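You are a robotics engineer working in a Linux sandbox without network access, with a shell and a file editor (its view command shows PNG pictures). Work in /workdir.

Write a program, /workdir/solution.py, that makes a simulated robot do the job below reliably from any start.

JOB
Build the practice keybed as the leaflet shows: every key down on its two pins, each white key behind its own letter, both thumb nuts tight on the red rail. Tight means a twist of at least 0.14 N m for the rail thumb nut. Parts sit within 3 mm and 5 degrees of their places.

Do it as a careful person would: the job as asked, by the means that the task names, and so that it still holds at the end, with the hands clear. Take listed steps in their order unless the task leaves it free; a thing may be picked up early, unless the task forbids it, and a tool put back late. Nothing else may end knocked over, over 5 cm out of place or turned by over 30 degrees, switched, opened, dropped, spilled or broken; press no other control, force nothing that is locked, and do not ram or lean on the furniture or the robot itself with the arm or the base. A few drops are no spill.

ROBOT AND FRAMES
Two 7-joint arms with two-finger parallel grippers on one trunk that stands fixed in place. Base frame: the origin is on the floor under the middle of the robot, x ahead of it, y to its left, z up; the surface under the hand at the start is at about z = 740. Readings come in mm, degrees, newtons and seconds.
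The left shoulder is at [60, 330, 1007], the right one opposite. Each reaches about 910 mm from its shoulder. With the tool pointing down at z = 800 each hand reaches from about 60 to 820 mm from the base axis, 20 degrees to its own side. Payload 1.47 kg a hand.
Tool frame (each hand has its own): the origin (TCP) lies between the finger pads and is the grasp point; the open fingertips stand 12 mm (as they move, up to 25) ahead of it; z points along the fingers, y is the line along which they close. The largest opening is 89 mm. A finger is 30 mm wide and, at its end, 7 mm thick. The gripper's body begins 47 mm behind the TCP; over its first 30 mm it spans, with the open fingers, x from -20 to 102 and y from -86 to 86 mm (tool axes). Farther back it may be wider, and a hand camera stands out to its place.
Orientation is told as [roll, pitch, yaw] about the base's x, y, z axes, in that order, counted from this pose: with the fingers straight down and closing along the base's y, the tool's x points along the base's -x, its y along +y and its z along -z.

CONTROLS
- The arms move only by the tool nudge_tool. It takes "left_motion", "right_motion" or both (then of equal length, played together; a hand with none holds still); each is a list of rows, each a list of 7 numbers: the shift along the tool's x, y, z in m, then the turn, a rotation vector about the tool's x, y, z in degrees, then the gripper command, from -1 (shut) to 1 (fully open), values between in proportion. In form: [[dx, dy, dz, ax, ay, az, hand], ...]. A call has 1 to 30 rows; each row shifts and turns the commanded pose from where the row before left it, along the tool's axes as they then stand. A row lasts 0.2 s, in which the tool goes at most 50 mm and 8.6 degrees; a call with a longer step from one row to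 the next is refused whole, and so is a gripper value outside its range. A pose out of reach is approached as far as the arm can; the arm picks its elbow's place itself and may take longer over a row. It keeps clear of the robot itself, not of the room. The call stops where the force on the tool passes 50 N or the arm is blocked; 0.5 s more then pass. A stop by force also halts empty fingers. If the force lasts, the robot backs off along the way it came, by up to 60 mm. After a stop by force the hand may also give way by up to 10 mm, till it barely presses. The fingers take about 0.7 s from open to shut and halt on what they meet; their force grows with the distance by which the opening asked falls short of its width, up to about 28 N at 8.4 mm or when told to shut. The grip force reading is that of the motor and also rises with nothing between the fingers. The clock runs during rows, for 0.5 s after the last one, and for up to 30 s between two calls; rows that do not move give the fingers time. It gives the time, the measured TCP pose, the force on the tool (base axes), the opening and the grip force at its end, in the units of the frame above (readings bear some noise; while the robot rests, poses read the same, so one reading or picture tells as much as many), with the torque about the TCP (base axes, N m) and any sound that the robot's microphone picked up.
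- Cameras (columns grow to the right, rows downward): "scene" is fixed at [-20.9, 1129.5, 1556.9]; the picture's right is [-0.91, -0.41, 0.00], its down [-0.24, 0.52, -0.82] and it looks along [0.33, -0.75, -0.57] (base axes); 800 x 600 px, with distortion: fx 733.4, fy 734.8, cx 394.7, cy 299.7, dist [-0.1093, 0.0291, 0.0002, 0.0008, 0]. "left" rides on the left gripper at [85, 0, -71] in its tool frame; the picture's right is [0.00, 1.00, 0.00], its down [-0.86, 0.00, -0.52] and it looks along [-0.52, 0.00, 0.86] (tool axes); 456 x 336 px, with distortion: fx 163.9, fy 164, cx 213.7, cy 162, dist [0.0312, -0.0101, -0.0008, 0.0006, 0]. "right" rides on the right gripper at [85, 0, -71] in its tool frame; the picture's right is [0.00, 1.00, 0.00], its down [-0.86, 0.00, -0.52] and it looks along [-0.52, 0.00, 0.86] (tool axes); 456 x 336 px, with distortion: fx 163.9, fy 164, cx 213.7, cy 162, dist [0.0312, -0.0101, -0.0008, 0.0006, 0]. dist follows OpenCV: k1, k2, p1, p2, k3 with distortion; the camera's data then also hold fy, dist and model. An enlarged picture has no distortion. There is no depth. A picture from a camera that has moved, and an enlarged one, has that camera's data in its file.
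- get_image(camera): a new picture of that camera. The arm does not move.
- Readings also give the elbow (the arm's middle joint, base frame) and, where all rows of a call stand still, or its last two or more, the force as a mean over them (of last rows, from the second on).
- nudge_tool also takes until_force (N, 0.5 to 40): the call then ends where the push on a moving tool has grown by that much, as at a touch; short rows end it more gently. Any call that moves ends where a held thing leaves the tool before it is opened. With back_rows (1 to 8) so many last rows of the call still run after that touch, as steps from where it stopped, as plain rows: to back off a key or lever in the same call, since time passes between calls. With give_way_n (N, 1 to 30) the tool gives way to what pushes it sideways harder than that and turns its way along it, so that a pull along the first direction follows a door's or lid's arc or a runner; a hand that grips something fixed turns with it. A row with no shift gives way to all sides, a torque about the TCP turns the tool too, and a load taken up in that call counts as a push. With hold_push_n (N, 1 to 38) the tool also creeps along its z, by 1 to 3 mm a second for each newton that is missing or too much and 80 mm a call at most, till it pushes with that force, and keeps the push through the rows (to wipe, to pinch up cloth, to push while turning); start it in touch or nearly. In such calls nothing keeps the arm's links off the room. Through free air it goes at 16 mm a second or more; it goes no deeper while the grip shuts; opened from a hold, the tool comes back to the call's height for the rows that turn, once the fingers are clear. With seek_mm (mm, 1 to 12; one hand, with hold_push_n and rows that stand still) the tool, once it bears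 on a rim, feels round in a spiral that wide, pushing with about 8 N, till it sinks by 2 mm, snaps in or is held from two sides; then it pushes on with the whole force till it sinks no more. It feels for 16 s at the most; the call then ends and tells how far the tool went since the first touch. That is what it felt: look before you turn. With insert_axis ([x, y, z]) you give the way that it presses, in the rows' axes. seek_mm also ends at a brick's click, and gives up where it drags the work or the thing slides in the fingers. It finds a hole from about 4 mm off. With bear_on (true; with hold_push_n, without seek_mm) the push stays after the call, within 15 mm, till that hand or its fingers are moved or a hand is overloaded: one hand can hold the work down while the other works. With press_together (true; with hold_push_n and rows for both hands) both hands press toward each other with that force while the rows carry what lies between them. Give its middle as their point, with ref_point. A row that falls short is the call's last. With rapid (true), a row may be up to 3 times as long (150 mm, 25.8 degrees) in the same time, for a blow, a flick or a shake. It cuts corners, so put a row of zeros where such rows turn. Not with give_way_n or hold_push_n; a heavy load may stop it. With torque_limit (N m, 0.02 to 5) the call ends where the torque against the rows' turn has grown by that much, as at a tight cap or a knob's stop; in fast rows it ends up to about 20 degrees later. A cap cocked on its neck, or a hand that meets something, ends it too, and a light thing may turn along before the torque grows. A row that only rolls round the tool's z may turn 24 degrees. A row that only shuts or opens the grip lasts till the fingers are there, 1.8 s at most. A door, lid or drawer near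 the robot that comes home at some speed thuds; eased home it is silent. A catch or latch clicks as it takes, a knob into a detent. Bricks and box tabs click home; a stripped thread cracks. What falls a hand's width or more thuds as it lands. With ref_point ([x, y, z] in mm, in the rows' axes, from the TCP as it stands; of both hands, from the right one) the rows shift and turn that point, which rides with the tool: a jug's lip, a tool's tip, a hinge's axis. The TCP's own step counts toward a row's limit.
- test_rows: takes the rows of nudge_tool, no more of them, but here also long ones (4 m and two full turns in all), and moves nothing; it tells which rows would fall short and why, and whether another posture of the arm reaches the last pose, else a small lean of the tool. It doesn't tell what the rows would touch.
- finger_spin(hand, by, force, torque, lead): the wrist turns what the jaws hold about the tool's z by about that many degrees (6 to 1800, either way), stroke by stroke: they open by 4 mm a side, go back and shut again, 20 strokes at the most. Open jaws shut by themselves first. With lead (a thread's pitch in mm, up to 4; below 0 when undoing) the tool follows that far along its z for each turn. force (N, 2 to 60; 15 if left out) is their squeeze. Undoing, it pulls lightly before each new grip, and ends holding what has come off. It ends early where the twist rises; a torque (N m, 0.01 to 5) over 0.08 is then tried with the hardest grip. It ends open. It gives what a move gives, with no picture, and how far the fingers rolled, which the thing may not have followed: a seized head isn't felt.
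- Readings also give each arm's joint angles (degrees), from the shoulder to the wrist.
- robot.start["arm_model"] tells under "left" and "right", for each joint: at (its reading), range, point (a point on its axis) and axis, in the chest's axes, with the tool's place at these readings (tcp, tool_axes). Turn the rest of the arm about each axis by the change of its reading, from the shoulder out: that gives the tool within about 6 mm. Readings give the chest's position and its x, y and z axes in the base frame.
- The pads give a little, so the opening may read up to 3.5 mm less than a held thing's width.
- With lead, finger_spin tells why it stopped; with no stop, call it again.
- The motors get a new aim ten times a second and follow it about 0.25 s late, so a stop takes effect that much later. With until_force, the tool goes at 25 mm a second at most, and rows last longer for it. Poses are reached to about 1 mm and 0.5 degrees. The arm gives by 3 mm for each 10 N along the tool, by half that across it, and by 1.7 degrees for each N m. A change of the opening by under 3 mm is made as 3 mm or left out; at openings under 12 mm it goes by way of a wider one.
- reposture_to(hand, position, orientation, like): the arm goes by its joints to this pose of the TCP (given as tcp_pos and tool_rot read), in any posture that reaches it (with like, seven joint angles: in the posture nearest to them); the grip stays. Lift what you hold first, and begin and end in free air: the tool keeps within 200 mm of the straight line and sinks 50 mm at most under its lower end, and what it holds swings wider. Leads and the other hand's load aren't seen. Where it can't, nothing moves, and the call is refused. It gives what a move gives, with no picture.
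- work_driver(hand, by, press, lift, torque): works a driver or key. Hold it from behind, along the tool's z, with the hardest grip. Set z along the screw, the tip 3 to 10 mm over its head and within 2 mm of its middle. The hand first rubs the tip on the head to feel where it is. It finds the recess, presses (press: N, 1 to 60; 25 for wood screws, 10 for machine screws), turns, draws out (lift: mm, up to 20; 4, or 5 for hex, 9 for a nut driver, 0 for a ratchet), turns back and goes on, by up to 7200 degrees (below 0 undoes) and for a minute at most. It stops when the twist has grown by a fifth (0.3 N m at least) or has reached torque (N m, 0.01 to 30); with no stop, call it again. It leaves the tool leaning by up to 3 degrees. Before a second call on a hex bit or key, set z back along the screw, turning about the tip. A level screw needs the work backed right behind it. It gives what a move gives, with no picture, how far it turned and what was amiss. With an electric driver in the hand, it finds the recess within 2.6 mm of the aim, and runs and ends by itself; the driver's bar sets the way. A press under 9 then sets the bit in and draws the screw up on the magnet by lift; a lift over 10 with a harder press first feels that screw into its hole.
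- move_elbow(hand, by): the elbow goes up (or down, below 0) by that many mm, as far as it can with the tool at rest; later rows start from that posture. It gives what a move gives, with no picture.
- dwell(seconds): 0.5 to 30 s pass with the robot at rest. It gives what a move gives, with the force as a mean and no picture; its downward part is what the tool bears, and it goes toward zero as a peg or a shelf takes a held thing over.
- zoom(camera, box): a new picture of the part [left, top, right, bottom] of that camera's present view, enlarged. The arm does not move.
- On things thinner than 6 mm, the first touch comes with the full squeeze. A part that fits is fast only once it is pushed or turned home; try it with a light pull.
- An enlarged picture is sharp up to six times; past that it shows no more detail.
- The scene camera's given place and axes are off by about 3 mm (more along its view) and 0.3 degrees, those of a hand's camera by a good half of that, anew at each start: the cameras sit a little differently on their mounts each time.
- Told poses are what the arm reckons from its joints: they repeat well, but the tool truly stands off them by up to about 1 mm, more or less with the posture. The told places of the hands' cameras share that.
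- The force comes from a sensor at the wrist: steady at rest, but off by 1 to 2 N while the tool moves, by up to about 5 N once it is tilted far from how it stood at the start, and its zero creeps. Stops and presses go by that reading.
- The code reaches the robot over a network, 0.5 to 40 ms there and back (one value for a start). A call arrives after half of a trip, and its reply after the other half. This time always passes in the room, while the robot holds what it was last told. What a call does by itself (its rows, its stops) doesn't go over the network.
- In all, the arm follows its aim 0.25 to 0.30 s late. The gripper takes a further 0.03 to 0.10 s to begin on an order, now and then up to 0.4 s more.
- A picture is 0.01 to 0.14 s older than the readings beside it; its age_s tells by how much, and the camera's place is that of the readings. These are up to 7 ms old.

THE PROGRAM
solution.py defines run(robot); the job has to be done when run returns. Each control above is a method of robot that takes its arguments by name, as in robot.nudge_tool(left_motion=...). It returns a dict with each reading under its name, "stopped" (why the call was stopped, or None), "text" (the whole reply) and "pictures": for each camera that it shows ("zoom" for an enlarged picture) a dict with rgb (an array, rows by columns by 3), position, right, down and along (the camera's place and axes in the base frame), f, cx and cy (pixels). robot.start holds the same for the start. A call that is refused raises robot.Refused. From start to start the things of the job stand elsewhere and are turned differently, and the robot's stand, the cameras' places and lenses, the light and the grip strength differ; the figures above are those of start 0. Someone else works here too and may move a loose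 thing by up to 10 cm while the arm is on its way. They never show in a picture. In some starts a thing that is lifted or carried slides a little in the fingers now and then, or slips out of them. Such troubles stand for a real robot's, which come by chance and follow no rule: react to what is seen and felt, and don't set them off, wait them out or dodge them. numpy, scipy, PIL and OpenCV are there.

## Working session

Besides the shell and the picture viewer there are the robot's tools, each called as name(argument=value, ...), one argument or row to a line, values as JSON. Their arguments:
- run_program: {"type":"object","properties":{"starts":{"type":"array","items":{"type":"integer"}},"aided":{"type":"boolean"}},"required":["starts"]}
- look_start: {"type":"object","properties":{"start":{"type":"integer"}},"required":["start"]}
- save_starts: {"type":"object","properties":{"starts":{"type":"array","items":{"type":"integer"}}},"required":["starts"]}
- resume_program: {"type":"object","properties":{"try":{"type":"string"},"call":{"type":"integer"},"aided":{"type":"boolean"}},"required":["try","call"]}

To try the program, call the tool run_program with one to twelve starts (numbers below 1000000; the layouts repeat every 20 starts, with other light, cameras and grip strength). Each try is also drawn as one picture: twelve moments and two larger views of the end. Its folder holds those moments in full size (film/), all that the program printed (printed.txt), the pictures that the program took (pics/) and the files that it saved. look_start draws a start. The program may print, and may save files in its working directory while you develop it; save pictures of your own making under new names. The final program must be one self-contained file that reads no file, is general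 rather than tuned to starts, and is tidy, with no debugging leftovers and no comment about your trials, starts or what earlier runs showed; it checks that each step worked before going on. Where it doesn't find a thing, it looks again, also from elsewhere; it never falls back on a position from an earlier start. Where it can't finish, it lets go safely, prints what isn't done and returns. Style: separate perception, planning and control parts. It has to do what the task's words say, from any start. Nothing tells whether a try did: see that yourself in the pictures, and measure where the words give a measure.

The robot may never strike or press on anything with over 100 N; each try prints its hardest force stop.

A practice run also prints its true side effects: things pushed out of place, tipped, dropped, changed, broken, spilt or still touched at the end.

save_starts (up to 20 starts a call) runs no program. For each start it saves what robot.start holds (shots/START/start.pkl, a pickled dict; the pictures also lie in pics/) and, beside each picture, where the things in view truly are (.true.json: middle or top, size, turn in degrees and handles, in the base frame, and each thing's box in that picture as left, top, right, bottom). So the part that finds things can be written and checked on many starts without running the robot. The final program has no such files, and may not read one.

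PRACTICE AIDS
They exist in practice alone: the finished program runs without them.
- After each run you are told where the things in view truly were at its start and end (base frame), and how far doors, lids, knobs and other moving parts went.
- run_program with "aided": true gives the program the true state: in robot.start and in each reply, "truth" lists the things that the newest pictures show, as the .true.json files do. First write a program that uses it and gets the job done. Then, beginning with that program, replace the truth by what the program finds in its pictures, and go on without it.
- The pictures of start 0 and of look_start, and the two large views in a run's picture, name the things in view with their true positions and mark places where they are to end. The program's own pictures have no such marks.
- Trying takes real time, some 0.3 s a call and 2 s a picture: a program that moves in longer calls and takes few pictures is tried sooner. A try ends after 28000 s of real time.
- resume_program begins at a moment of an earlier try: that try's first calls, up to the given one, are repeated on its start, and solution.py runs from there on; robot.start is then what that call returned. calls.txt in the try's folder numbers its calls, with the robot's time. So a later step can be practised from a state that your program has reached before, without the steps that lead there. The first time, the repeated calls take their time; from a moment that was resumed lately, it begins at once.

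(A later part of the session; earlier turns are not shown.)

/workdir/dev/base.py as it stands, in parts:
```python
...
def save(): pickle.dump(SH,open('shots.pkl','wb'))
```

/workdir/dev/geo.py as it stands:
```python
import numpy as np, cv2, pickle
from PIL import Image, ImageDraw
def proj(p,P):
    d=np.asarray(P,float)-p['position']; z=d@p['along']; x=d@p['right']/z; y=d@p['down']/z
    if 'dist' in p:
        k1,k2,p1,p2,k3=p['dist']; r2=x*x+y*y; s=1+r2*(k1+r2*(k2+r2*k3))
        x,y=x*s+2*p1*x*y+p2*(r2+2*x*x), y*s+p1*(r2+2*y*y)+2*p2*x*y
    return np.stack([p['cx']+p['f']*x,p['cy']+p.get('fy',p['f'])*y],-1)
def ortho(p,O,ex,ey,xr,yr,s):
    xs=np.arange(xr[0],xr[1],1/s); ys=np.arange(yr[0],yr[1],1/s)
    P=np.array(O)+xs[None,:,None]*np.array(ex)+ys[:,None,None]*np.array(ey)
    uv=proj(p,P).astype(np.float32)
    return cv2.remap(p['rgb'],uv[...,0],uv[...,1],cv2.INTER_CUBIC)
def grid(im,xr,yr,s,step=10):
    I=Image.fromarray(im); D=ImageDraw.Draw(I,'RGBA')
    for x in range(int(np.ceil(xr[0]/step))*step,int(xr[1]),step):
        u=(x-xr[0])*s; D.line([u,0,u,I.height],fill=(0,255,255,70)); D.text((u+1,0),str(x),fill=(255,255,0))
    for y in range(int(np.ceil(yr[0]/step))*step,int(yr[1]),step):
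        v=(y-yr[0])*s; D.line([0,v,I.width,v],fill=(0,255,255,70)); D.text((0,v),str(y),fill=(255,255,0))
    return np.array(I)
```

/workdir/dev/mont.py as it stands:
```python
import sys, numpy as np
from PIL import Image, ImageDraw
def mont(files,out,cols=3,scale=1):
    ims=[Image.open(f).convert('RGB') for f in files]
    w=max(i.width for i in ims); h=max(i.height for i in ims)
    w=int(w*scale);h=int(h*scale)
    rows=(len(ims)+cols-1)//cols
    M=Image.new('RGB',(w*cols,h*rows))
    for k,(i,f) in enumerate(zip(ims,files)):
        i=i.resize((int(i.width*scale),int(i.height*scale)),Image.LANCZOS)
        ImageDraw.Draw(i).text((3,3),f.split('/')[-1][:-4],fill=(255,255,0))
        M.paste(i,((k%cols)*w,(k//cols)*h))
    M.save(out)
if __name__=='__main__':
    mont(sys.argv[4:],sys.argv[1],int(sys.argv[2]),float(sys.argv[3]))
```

View /tmp/a.png

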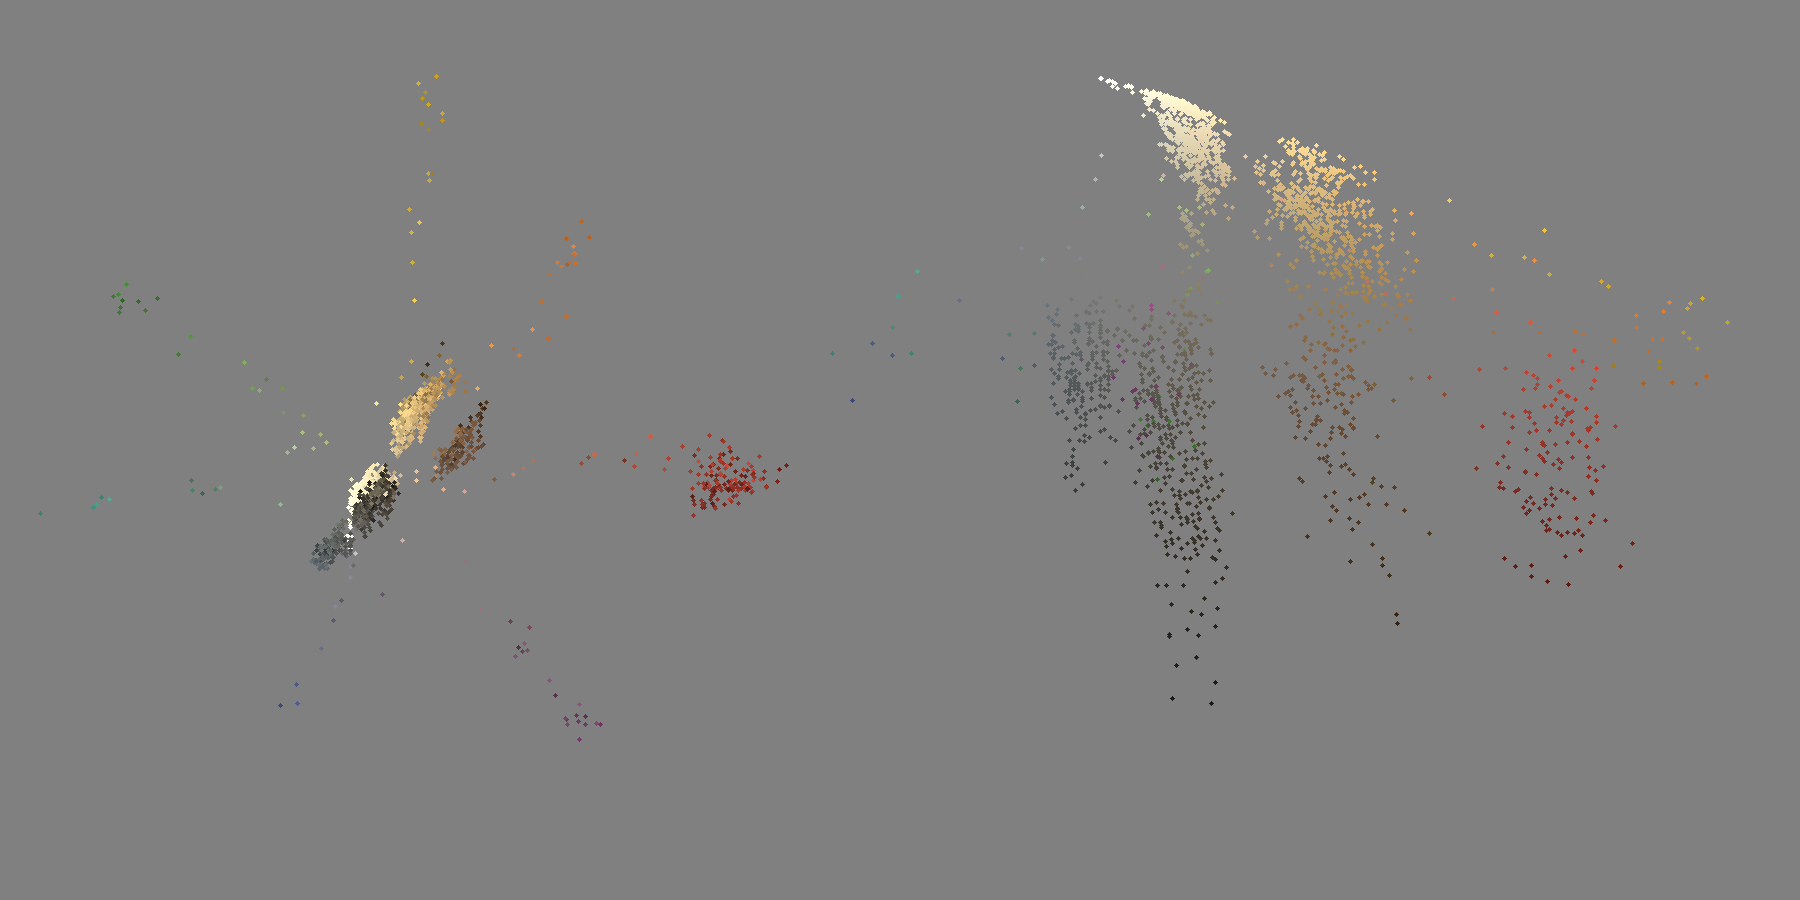

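run_program(
  starts=[0],
  aided=true,
)

```text
start 0: the program ran to its end; ended at 12 s after 27 calls; force stops 0; side effects: none; picture: runs/007_start0/film.png
truly, at the start (base frame, mm): key frame middle [413.0, 75.0, 788.0], turned -90.0 degrees; low c piano key middle [310.0, 305.0, 761.0], turned -94.0 degrees; d piano key middle [310.0, -267.0, 761.0], turned -89.0 degrees; e piano key middle [310.0, -99.0, 761.0], turned -93.0 degrees; f piano key middle [483.0, -155.0, 761.0], turned -86.0 degrees; g piano key middle [310.0, 249.0, 761.0], turned -90.0 degrees; a piano key middle [483.0, 305.0, 761.0], turned -94.0 degrees; b piano key middle [310.0, 417.0, 761.0], turned -89.0 degrees; high c piano key middle [310.0, -211.0, 761.0], turned -91.0 degrees; sharp piano key middle [483.0, 249.0, 766.0], turned -89.0 degrees; sharp piano key middle [310.0, 361.0, 766.0], turned -88.0 degrees; sharp piano key middle [483.0, 361.0, 766.0], turned -91.0 degrees; sharp piano key middle [310.0, -155.0, 766.0], turned -90.0 degrees; sharp piano key middle [483.0, -99.0, 766.0], turned -89.0 degrees; cheek block middle [489.0, 452.0, 769.0], turned 92.0 degrees; cheek block middle [450.0, -309.0, 769.0], turned -3.0 degrees
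truly, at the end (base frame, mm): key frame middle [413.0, 75.0, 788.0], turned -90.0 degrees; low c piano key middle [310.0, 305.0, 761.0], turned -94.0 degrees; d piano key middle [310.0, -267.0, 761.0], turned -89.0 degrees; e piano key middle [310.0, -99.0, 761.0], turned -93.0 degrees; f piano key middle [483.0, -155.0, 761.0], turned -86.0 degrees; g piano key middle [310.0, 249.0, 761.0], turned -90.0 degrees; a piano key middle [483.0, 305.0, 761.0], turned -94.0 degrees; b piano key middle [310.0, 417.0, 761.0], turned -89.0 degrees; high c piano key middle [310.0, -211.0, 761.0], turned -91.0 degrees; sharp piano key middle [483.0, 249.0, 766.0], turned -89.0 degrees; sharp piano key middle [310.0, 361.0, 766.0], turned -88.0 degrees; sharp piano key middle [483.0, 361.0, 766.0], turned -91.0 degrees; sharp piano key middle [310.0, -155.0, 766.0], turned -90.0 degrees; sharp piano key middle [483.0, -99.0, 766.0], turned -89.0 degrees; cheek block middle [489.0, 452.0, 769.0], turned 92.0 degrees; cheek block middle [450.0, -309.0, 769.0], turned -3.0 degrees
no key', 'centre': [483.0, 305.0, 761.0], 'size': [22.0, 140.0, 18.0], 'yaw': -94.0, 'tilt': 0, 'foot_top_z': [752.0, 770.0]}, {'name': 'b piano key', 'centre': [310.0, 417.0, 761.0], 'size': [22.0, 140.0, 18.0], 'yaw': -89.0, 'tilt': 0, 'foot_top_z': [752.0, 770.0]}, {'name': 'high c piano key', 'centre': [310.0, -211.0, 761.0], 'size': [22.0, 140.0, 18.0], 'yaw': -91.0, 'tilt': 0, 'foot_top_z': [752.0, 770.0]}, {'name': 'sharp piano key', 'centre': [483.0, 249.0, 766.0], 'size': [12.0, 92.0, 29.0], 'yaw': -89.0, 'tilt': 0, 'foot_top_z': [752.0, 781.0]}, {'name': 'sharp piano key', 'centre': [310.0, 361.0, 766.0], 'size': [12.0, 92.0, 29.0], 'yaw': -88.0, 'tilt': 0, 'foot_top_z': [752.0, 781.0]}, {'name':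 'sharp piano key', 'centre': [483.0, 361.0, 766.0], 'size': [12.0, 92.0, 29.0], 'yaw': -91.0, 'tilt': 0, 'foot_top_z': [752.0, 781.0]}, {'name': 'sharp piano key', 'centre': [310.0, -155.0, 766.0], 'size': [12.0, 92.0, 29.0], 'yaw': -90.0, 'tilt': 0, 'foot_top_z': [752.0, 781.0]}, {'name': 'sharp piano key', 'centre': [483.0, -99.0, 766.0], 'size': [12.0, 92.0, 29.0], 'yaw': -89.0, 'tilt': 0, 'foot_top_z': [752.0, 781.0]}, {'name': 'cheek block', 'centre': [489.0, 452.0, 769.0], 'size': [26.0, 140.0, 34.0], 'yaw': 92.0, 'tilt': 0, 'foot_top_z': [752.0, 786.0]}, {'name': 'cheek block', 'centre': [450.0, -309.0, 769.0], 'size': [26.0, 140.0, 34.0], 'yaw': -3.0, 'tilt': 10, 'foot_top_z': [740.0, 797.0]}]} 1.15
right go [ 400. -120.  950.] -> [ 399.5 -120.1  950.7] [44.7, 0.1, -0.1] None F [-0.2, -0.1, 0.3] T [0.04, -0.02, 0.0] w 35.6 0.1 t 2.5
left go [330. 120. 950.] -> [330.1 119.9 949.7] [-45.0, 0.2, -0.1] None F [-0.5, 0.2, 1.3] T [0.11, -0.07, 0.04] w 36.1 0.0 t 4.3
right go [400.   0. 900.] -> [4.000e+02 1.000e-01 9.002e+02] [44.7, 0.1, 0.0] None F [-0.1, -0.1, 0.3] T [0.04, -0.02, -0.01] w 17.7 0.1 t 5.6
left go [330.  60. 960.] -> [329.1  59.8 959.5] [-44.8, 0.2, 0.0] None F [-0.8, 0.1, 0.9] T [0.08, -0.1, 0.07] w 30.8 0.1 t 6.6
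left go [330.   0. 900.] -> [3.304e+02 1.000e-01 8.994e+02] [-44.9, 0.2, 0.0] None F [-0.7, 0.2, 1.3] T [0.11, -0.09, 0.06] w 30.8 0.0 t 8.0
left go [345.   0. 900.] -> [345.   -0.  900.3] [-44.9, 0.2, 0.1] None F [-0.9, 0.1, 1.1] T [0.09, -0.11, 0.08] w 30.8 0.1 t 9.3
left go [355.   0. 900.] -> [354.5   0.  900. ] [-44.9, 0.2, 0.1] None F [-1.0, 0.1, 1.1] T [0.08, -0.12, 0.09] w 30.8 0.0 t 10.5
left go [355. -10. 890.] -> [354.8  -9.3 890.3] [-44.9, 0.2, 0.1] None F [-0.7, 0.0, 1.2] T [0.11, -0.09, 0.07] w 30.8 0.1 t 11.7
```

```bash
cd /workdir; sed "s/'truth': .*\]}\]}/…/" runs/007_start0/printed.txt | cut -c1-900 | head -14; ls runs/007_start0/pics; python3 dev/mont.py /tmp/a.png 3 1 runs/007_start0/pics/0[1-9]*.png
```

```text
ok {'stopped': None, 'text': 'every row is in reach', 'every row is in reach': '', … 0.32
far {'stopped': None, 'text': 'left hand would fall short: row 2, 3 (row 2: the arm is stretched; short by 138.0 mm and 0.0 degrees; another posture of the arm reaches the last pose)', 'left hand would fall short': 'row 2, 3 (row 2: the arm is stretched; short by 138.0 mm and 0.0 degrees; another posture of the arm reaches the last pose)', … 1.4
yaw {'stopped': None, 'text': 'left hand would fall short: row 2 (row 2: joint 7 at its end (1 is at the shoulder); short by 0.0 mm and 15.0 degrees; another posture of the arm reaches the last pose)', 'left hand would fall short': 'row 2 (row 2: joint 7 at its end (1 is at the shoulder); short by 0.0 mm and 15.0 degrees; another posture of the arm reaches the last pose)', … 1.38
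yaw2 {'stopped': None, 'text': 'every row is in reach', 'every row is in reach': '', … 0.35
self {'stopped': None, 'text': 'left hand would fall short: row 1 (row 1: the arm would meet the other arm; short by 80.0 mm and 0.0 degrees; no clear posture reaches the last pose from here; it does with the tool turned by [-30.0, 0.0, 0.0] degrees about the base axes)', 'left hand would fall short': 'row 1 (row 1: the arm would meet the other arm; short by 80.0 mm and 0.0 degrees; no clear posture reaches the last pose from here; it does with the tool turned by [-30.0, 0.0, 0.0] degrees about the base axes)', … 1.31
(300, 650, 790) {'stopped': None, 'text': 'left hand would fall short: row 2 (row 2: joint 2, 7 at its end (1 is at the shoulder); short by 109.0 mm and 8.0 degrees; another posture of the arm reaches the last pose)', 'left hand would fall short': 'row 2 (row 2: joint 2, 7 at its end (1 is at the shoulder); short by 109.0 mm and 8.0 degrees; another posture of the arm reaches the last pose)', … 1.48
(450, 650, 790) {'stopped': None, 'text': 'left hand would fall short: row 2 (row 2: joint 7 at its end (1 is at the shoulder); short by 67.0 mm and 5.0 degrees; another posture of the arm reaches the last pose)', 'left hand would fall short': 'row 2 (row 2: joint 7 at its end (1 is at the shoulder); short by 67.0 mm and 5.0 degrees; another posture of the arm reaches the last pose)', … 1.56
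(600, 650, 790) {'stopped': None, 'text': 'left hand would fall short: row 1, 2 (row 1: joint 7 at its end (1 is at the shoulder); short by 10.0 mm and 0.0 degrees; another posture of the arm reaches the last pose)', 'left hand would fall short': 'row 1, 2 (row 1: joint 7 at its end (1 is at the shoulder); short by 10.0 mm and 0.0 degrees; another posture of the arm reaches the last pose)', … 1.55
(430, 570, 790) {'stopped': None, 'text': 'every row is in reach', 'every row is in reach': '', … 0.3
(300, 420, 790) {'stopped': None, 'text': 'every row is in reach', 'every row is in reach': '', … 0.24
(310, 75, 790) {'stopped': None, 'text': 'every row is in reach', 'every row is in reach': '', … 0.25
(310, -260, 790) {'stopped': None, 'text': 'every row is in reach', 'every row is in reach': '', … 0.29
(500, -200, 790) {'stopped': None, 'text': 'left hand would fall short: row 1, 2 (row 1: the arm would meet the other arm; short by 40.0 mm and 0.0 degrees; no clear posture reaches the last pose from here; it does with the tool turned by [-15.0, 2.0, 0.0] degrees about the base axes)', 'left hand would fall short': 'row 1, 2 (row 1: the arm would meet the other arm; short by 40.0 mm and 0.0 degrees; no clear posture reaches the last pose from here; it does with the tool turned by [-15.0, 2.0, 0.0] degrees about the base axes)', … 1.15
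right go [ 400. -120.  950.] -> [ 399.5 -120.1  950.7] [44.7, 0.1, -0.1] None F [-0.2, -0.1, 0.3] T [0.04, -0.02, 0.0] w 35.6 0.1 t 2.5
000_left.json
000_left.png
000_right.json
000_right.png
000_scene.json
000_scene.png
020_left.json
020_left.png
021_right.json
021_right.png
022_scene.json
022_scene.png
026_left.json
026_left.png
027_right.json
027_right.png
028_scene.json
028_scene.png
```

```bash
cd /workdir; python3 dev/mont.py /tmp/a.png 3 .75 runs/007_start0/pics/02*.png
```

```text
(no output)
```

View /tmp/a.png

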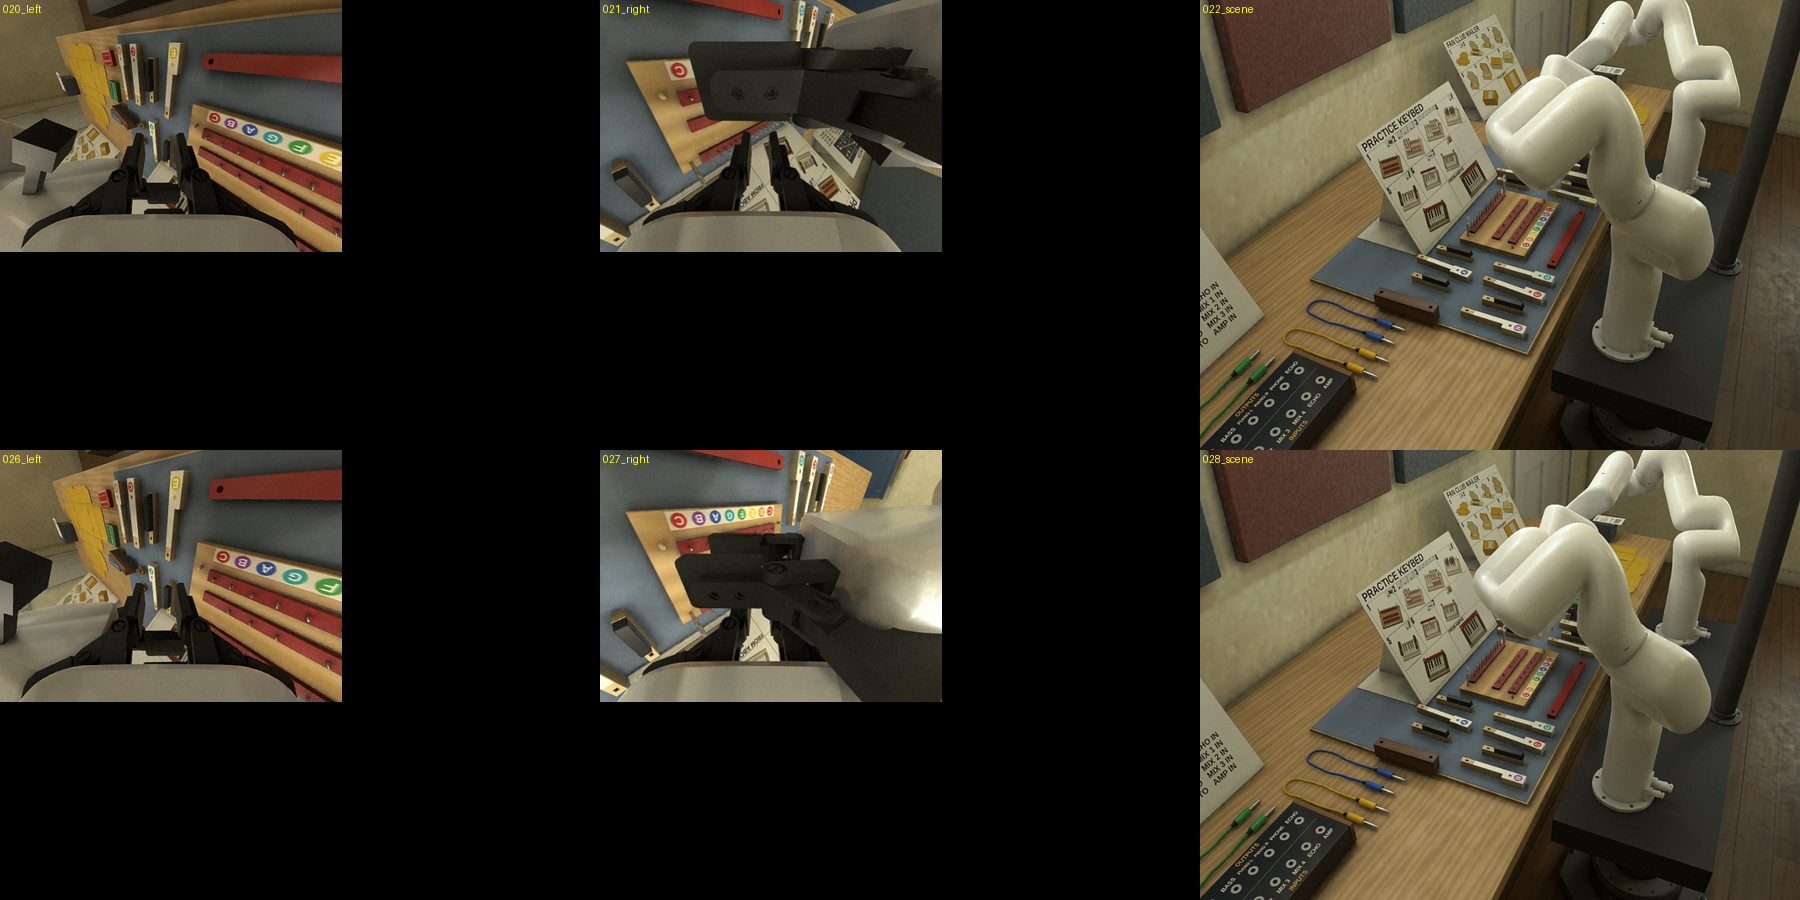

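```bash
cd /workdir; cat > /tmp/v.py <<'E'
import pickle,sys,numpy as np,json,glob
for i in range(20):
    s=pickle.load(open(f'shots/{i}/start.pkl','rb'))
    T={}
    for f in glob.glob(f'shots/{i}/pics/*.true.json'):
        for t in json.load(open(f))['things']: T[t['name'],tuple(t['centre'])]=t
    fr=[t for t in T.values() if t['name']=='key frame']
    print(i,fr[0]['centre'][:2] if fr else None,[ (np.round(s[a+'_tcp_pos']).astype(int).tolist(),np.round(s[a+'_joint angles']).astype(int).tolist()) for a in('left','right')],np.round(s['chest position']), [(t['centre'][:2],t['yaw']+90,t['tilt']) for t in T.values() if t['name']=='cheek block'])
E
python3 /tmp/v.py
```

```text
0 [413.0, 75.0] [([373, 118, 1083], [61, -21, -22, 117, -8, 82, -138]), ([471, -266, 1008], [94, -42, -66, 120, -38, 82, -139])] [  -0.    0. 1007.] [([489.0, 452.0], 182.0, 0), ([450.0, -309.0], 87.0, 10)]
1 [515.0, 78.0] [([438, 151, 1022], [59, -14, -30, 120, -7, 72, -148]), ([437, -298, 1031], [72, -37, -52, 124, -28, 82, -149])] [  -0.    0. 1007.] [([582.0, 421.0], 0.0, 0), ([671.0, -263.0], 197.0, 0)]
2 [422.0, 75.0] [([435, 161, 1012], [40, -13, -14, 123, -3, 70, -153]), ([401, -231, 1056], [77, -38, -44, 124, -26, 85, -139])] [   0.    0. 1007.] [([517.0, 438.0], 187.0, 0), ([574.0, -300.0], 19.0, 0)]
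3 [537.0, 166.0] [([423, 188, 1049], [73, -25, -42, 121, -17, 79, -143]), ([442, -135, 1017], [65, -11, -35, 119, -7, 71, -147])] [  -0.    0. 1007.] [([661.0, 536.0], 222.0, 0), ([653.0, -213.0], 227.0, 2)]
4 [420.0, 173.0] [([412, 212, 1094], [85, -36, -47, 115, -26, 91, -136]), ([386, -67, 1077], [37, -12, 2, 111, 0, 80, -141])] [   0.   -0. 1007.] [([578.0, 555.0], 212.0, 9), ([513.0, -179.0], -8.0, 0)]
5 [485.0, 124.0] [([414, 207, 1032], [38, -21, -16, 126, -6, 74, -155]), ([434, -160, 1012], [83, -22, -51, 122, -18, 72, -141])] [  -0.   -0. 1007.] [([653.0, 535.0], 196.0, 82), ([543.0, -220.0], -2.0, 0)]
6 [480.0, 128.0] [([427, 178, 1059], [39, -16, -14, 118, -4, 78, -154]), ([437, -153, 1038], [83, -20, -50, 118, -16, 76, -141])] [  -0.   -0. 1007.] [([633.0, 514.0], 99.0, 7), ([592.0, -252.0], 207.0, 0)]
7 [463.0, 25.0] [([383, 84, 1062], [42, -14, -4, 116, -1, 78, -142]), ([448, -344, 1065], [-66, -31, 50, 118, 24, 84, 156])] [   0.    0. 1007.] [([583.0, 422.0], 224.0, 3), ([560.0, -308.0], 0.0, 0)]
8 [413.0, 75.0] [([382, 81, 1059], [38, -14, 0, 116, 0, 78, -142]), ([392, -246, 1086], [76, -40, -42, 121, -26, 91, -139])] [  -0.    0. 1007.] [([484.0, 451.0], 146.0, 0), ([534.0, -323.0], 105.0, 8)]
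9 [463.0, 125.0] [([349, 178, 1108], [61, -32, -23, 120, -12, 90, -139]), ([436, -154, 1010], [83, -20, -51, 122, -16, 72, -141])] [   0.    0. 1007.] [([556.0, 495.0], 35.0, 0), ([658.0, -175.0], 22.0, 0)]
10 [440.0, 177.0] [([400, 233, 1102], [36, -25, -15, 118, -6, 86, -158]), ([368, -134, 1092], [59, -24, -21, 118, -8, 84, -139])] [   0.   -0. 1007.] [([503.0, 571.0], -44.0, 10), ([582.0, -193.0], 29.0, 0)]
11 [513.0, 125.0] [([433, 163, 1037], [62, -17, -33, 119, -9, 75, -148]), ([418, -198, 1023], [77, -30, -47, 126, -22, 76, -140])] [  -0.    0. 1007.] [([557.0, 520.0], 220.0, 1), ([647.0, -249.0], 157.0, 0)]
12 [463.0, 125.0] [([458, 204, 1020], [76, -20, -51, 120, -16, 73, -149]), ([364, -145, 1111], [57, -25, -20, 116, -8, 88, -140])] [  -0.   -0. 1007.] [([528.0, 502.0], 100.0, 0), ([568.0, -273.0], 142.0, 10)]
13 [413.0, 25.0] [([450, 106, 1056], [28, -6, 2, 109, 0, 77, -150]), ([362, -286, 1090], [72, -50, -39, 125, -28, 97, -139])] [  -0.   -0. 1007.] [([551.0, 408.0], -80.0, 4), ([483.0, -317.0], 0.0, 0)]
14 [532.0, 171.0] [([405, 224, 1038], [78, -37, -46, 126, -26, 82, -138]), ([381, -93, 1093], [48, -16, -10, 112, -2, 83, -141])] [  -0.   -0. 1007.] [([592.0, 553.0], -70.0, 0), ([628.0, -194.0], 159.0, 0)]
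15 [476.0, 230.0] [([279, 665, 1049], [-38, -16, -17, 119, -5, 76, 127]), ([448, -117, 1034], [37, -7, -8, 114, -1, 74, -150])] [  -0.    0. 1007.] [([526.0, 595.0], 179.0, 0), ([547.0, -112.0], 0.0, 0)]
16 [460.0, 184.0] [([411, 213, 1073], [37, -22, -15, 120, -6, 81, -156]), ([437, -153, 1043], [83, -21, -50, 117, -16, 77, -141])] [   0.    0. 1007.] [([563.0, 521.0], 185.0, 0), ([593.0, -194.0], -17.0, 0)]
17 [513.0, 125.0] [([469, 257, 1019], [98, -47, -65, 118, -42, 87, -135]), ([422, -189, 1013], [78, -27, -48, 126, -21, 74, -140])] [  -0.   -0. 1007.] [([663.0, 500.0], 143.0, 1), ([554.0, -253.0], -44.0, 0)]
18 [463.0, 125.0] [([431, 168, 1042], [40, -15, -14, 120, -4, 75, -153]), ([357, -161, 1104], [64, -30, -25, 119, -12, 88, -138])] [  -0.    0. 1007.] [([521.0, 518.0], 142.0, 11), ([533.0, -217.0], 0.0, 0)]
19 [515.0, 48.0] [([452, 100, 1032], [29, -5, 2, 112, 0, 73, -150]), ([393, -246, 1094], [76, -40, -42, 120, -25, 92, -139])] [  -0.    0. 1007.] [([664.0, 397.0], 185.0, 0), ([716.0, -269.0], 8.0, 0)]
```

```bash
cd /workdir; cat > /tmp/v.py <<'E'
import pickle,sys,numpy as np,cv2
sys.path.insert(0,'dev')
from geo import *
S=dict(pickle.load(open('runs/005_start0/shots.pkl','rb')))
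P=pickle.load(open('runs/005_start0/poses.pkl','rb'))
print(type(P), list(P)[:3] if not isinstance(P,dict) else {k:P[k] for k in list(P)[:20]})
ims=[S[k]['rgb'][:334,:456] for k in('side_13','front_0','front_-0.4','front_-0.7','own_0','own_-0.4','own_-0.7','sside')]
Image.fromarray(np.vstack([np.hstack(ims[:4]),np.hstack(ims[4:])])).save('/tmp/a.png')
E
python3 /tmp/v.py | cut -c1-900
```

```text
<class 'dict'> {'side_open': (array([ 420.7,  479.9, 1080.8]), array([[-0.82805907, -0.50708411, -0.2391315 ],
       [-0.56063814,  0.75028068,  0.35037662],
       [ 0.00174533,  0.42419878, -0.90556742]]), 88.8), 'side_13': (array([ 420.6,  480. , 1080.7]), array([[-0.82805907, -0.50708411, -0.2391315 ],
       [-0.56063814,  0.75028068,  0.35037662],
       [ 0.00174533,  0.42419878, -0.90556742]]), 13.6), 'front_1': (array([ 420.3,  480.1, 1080.3]), array([[ 0.50983436, -0.82790162, -0.23376874],
       [-0.75019848, -0.5608644 ,  0.35019046],
       [-0.42103581, -0.00316617, -0.90703849]]), 88.8), 'own_1': (array([ 420.3,  480.1, 1080.3]), array([[ 0.50983436, -0.82790162, -0.23376874],
       [-0.75019848, -0.5608644 ,  0.35019046],
       [-0.42103581, -0.00316617, -0.90703849]]), 88.8), 'front_0.5': (array([ 420.3,  480.1, 1080.3]), array([[ 0.50983436, -0.82790162, -0.23376874],
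       [-0.75019848, -0.5608644 ,  0.35019046],
       [-0.42103581, -0.00316617, -0.90703849]]), 66.7), 'own_0.5': (array([ 420.3,  480.1, 1080.3]), array([[ 0.50983436, -0.82790162, -0.23376874],
       [-0.75019848, -0.5608644 ,  0.35019046],
       [-0.42103581, -0.00316617, -0.90703849]]), 66.7), 'front_0': (array([ 420.3,  480.1, 1080.3]), array([[ 0.50983436, -0.82790162, -0.23376874],
       [-0.75019848, -0.5608644 ,  0.35019046],
       [-0.42103581, -0.00316617, -0.90703849]]), 44.9), 'own_0': (array([ 420.3,  480.1, 1080.3]), array([[ 0.50983436, -0.82790162, -0.23376874],
       [-0.75019848, -0.5608644 ,  0.35019046],
       [-0.42103581, -0.00316617, -0.90703849]]), 44.9), 'front_-0.4': (array([ 420.3,  480.1, 1080.3]), array([[ 0.50983436, -0.82790162, -0.23376874],
       [-0.75019848, -0.5608644 ,  0.35019046],
       [-0.42103581, -0.00316617, -0.90703849]]), 26.9), 'own_-0.4': (array([ 420.3,  480.1, 1080.3]), array([[ 0.50983436, -0.82790162, -0.23376874],
       [-0.75019848, -0.5608644 ,  0.35019046],
       [-0.42103581, -0.00316617, -0.90703849]]), 26.9), 'front_-0.7': (array([ 420.3,  480.1, 1080.3]), array([[ 0.50983436, -0.82790162, -0.23376874],
       [-0.75019848, -0.5608644 ,  0.35019046],
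       [-0.42103581, -0.00316617, -0.90703849]]), 12.9), 'own_-0.7': (array([ 420.3,  480.1, 1080.3]), array([[ 0.50983436, -0.82790162, -0.23376874],
       [-0.75019848, -0.5608644 ,  0.35019046],
       [-0.42103581, -0.00316617, -0.90703849]]), 12.9), 'front_-1': (array([ 420.3,  480.1, 1080.3]), array([[ 0.50983436, -0.82790162, -0.23376874],
       [-0.75019848, -0.5608644 ,  0.35019046],
       [-0.42103581, -0.00316617, -0.90703849]]), 0.0), 'own_-1': (array([ 420.3,  480.1, 1080.3]), array([[ 0.50983436, -0.82790162, -0.23376874],
       [-0.75019848, -0.5608644 ,  0.35019046],
       [-0.42103581, -0.00316617, -0.90703849]]), 0.0), 'held1': (array([319.6, 248.8, 850.1]), array([[-1.        ,  0.        ,  0.        ],
       [ 0.        ,  0.99999848,  0.00174533],
       [ 0.        ,  0.00174533, -0.99999848]]), 0), 'under': (array([ 420.2,  478.9, 1080.3]), array([[-9.41470545e-01,  1.16950363e-01, -3.16157913e-01],
       [-3.37095258e-01, -3.26629697e-01,  8.82994806e-01],
       [ 2.77555756e-17,  9.37888935e-01,  3.46935652e-01]]), 12.4), 'sheld1': (array([304.4, 360.7, 859.4]), array([[-0.99999238,  0.00349672, -0.00173312],
       [ 0.00349065,  0.99998779,  0.00349672],
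       [ 0.00174533,  0.00349065, -0.99999238]]), 0), 'sunder': (array([ 419.5,  479.9, 1079.4]), array([[-0.94028669,  0.11487452, -0.32041344],
       [-0.34037903, -0.32215573,  0.88337863],
       [-0.00174533,  0.93969119,  0.34201962]]), 12.4), 'sside': (array([ 419.3,  480.7, 1079.4]), array([[-0.93909282, -0.31265402, -0.1426609 ],
       [-0.34365917,  0.85223703,  0.39444952],
       [-0.00174533,  0.41945144, -0.9077761 ]]), 12.4)}
```

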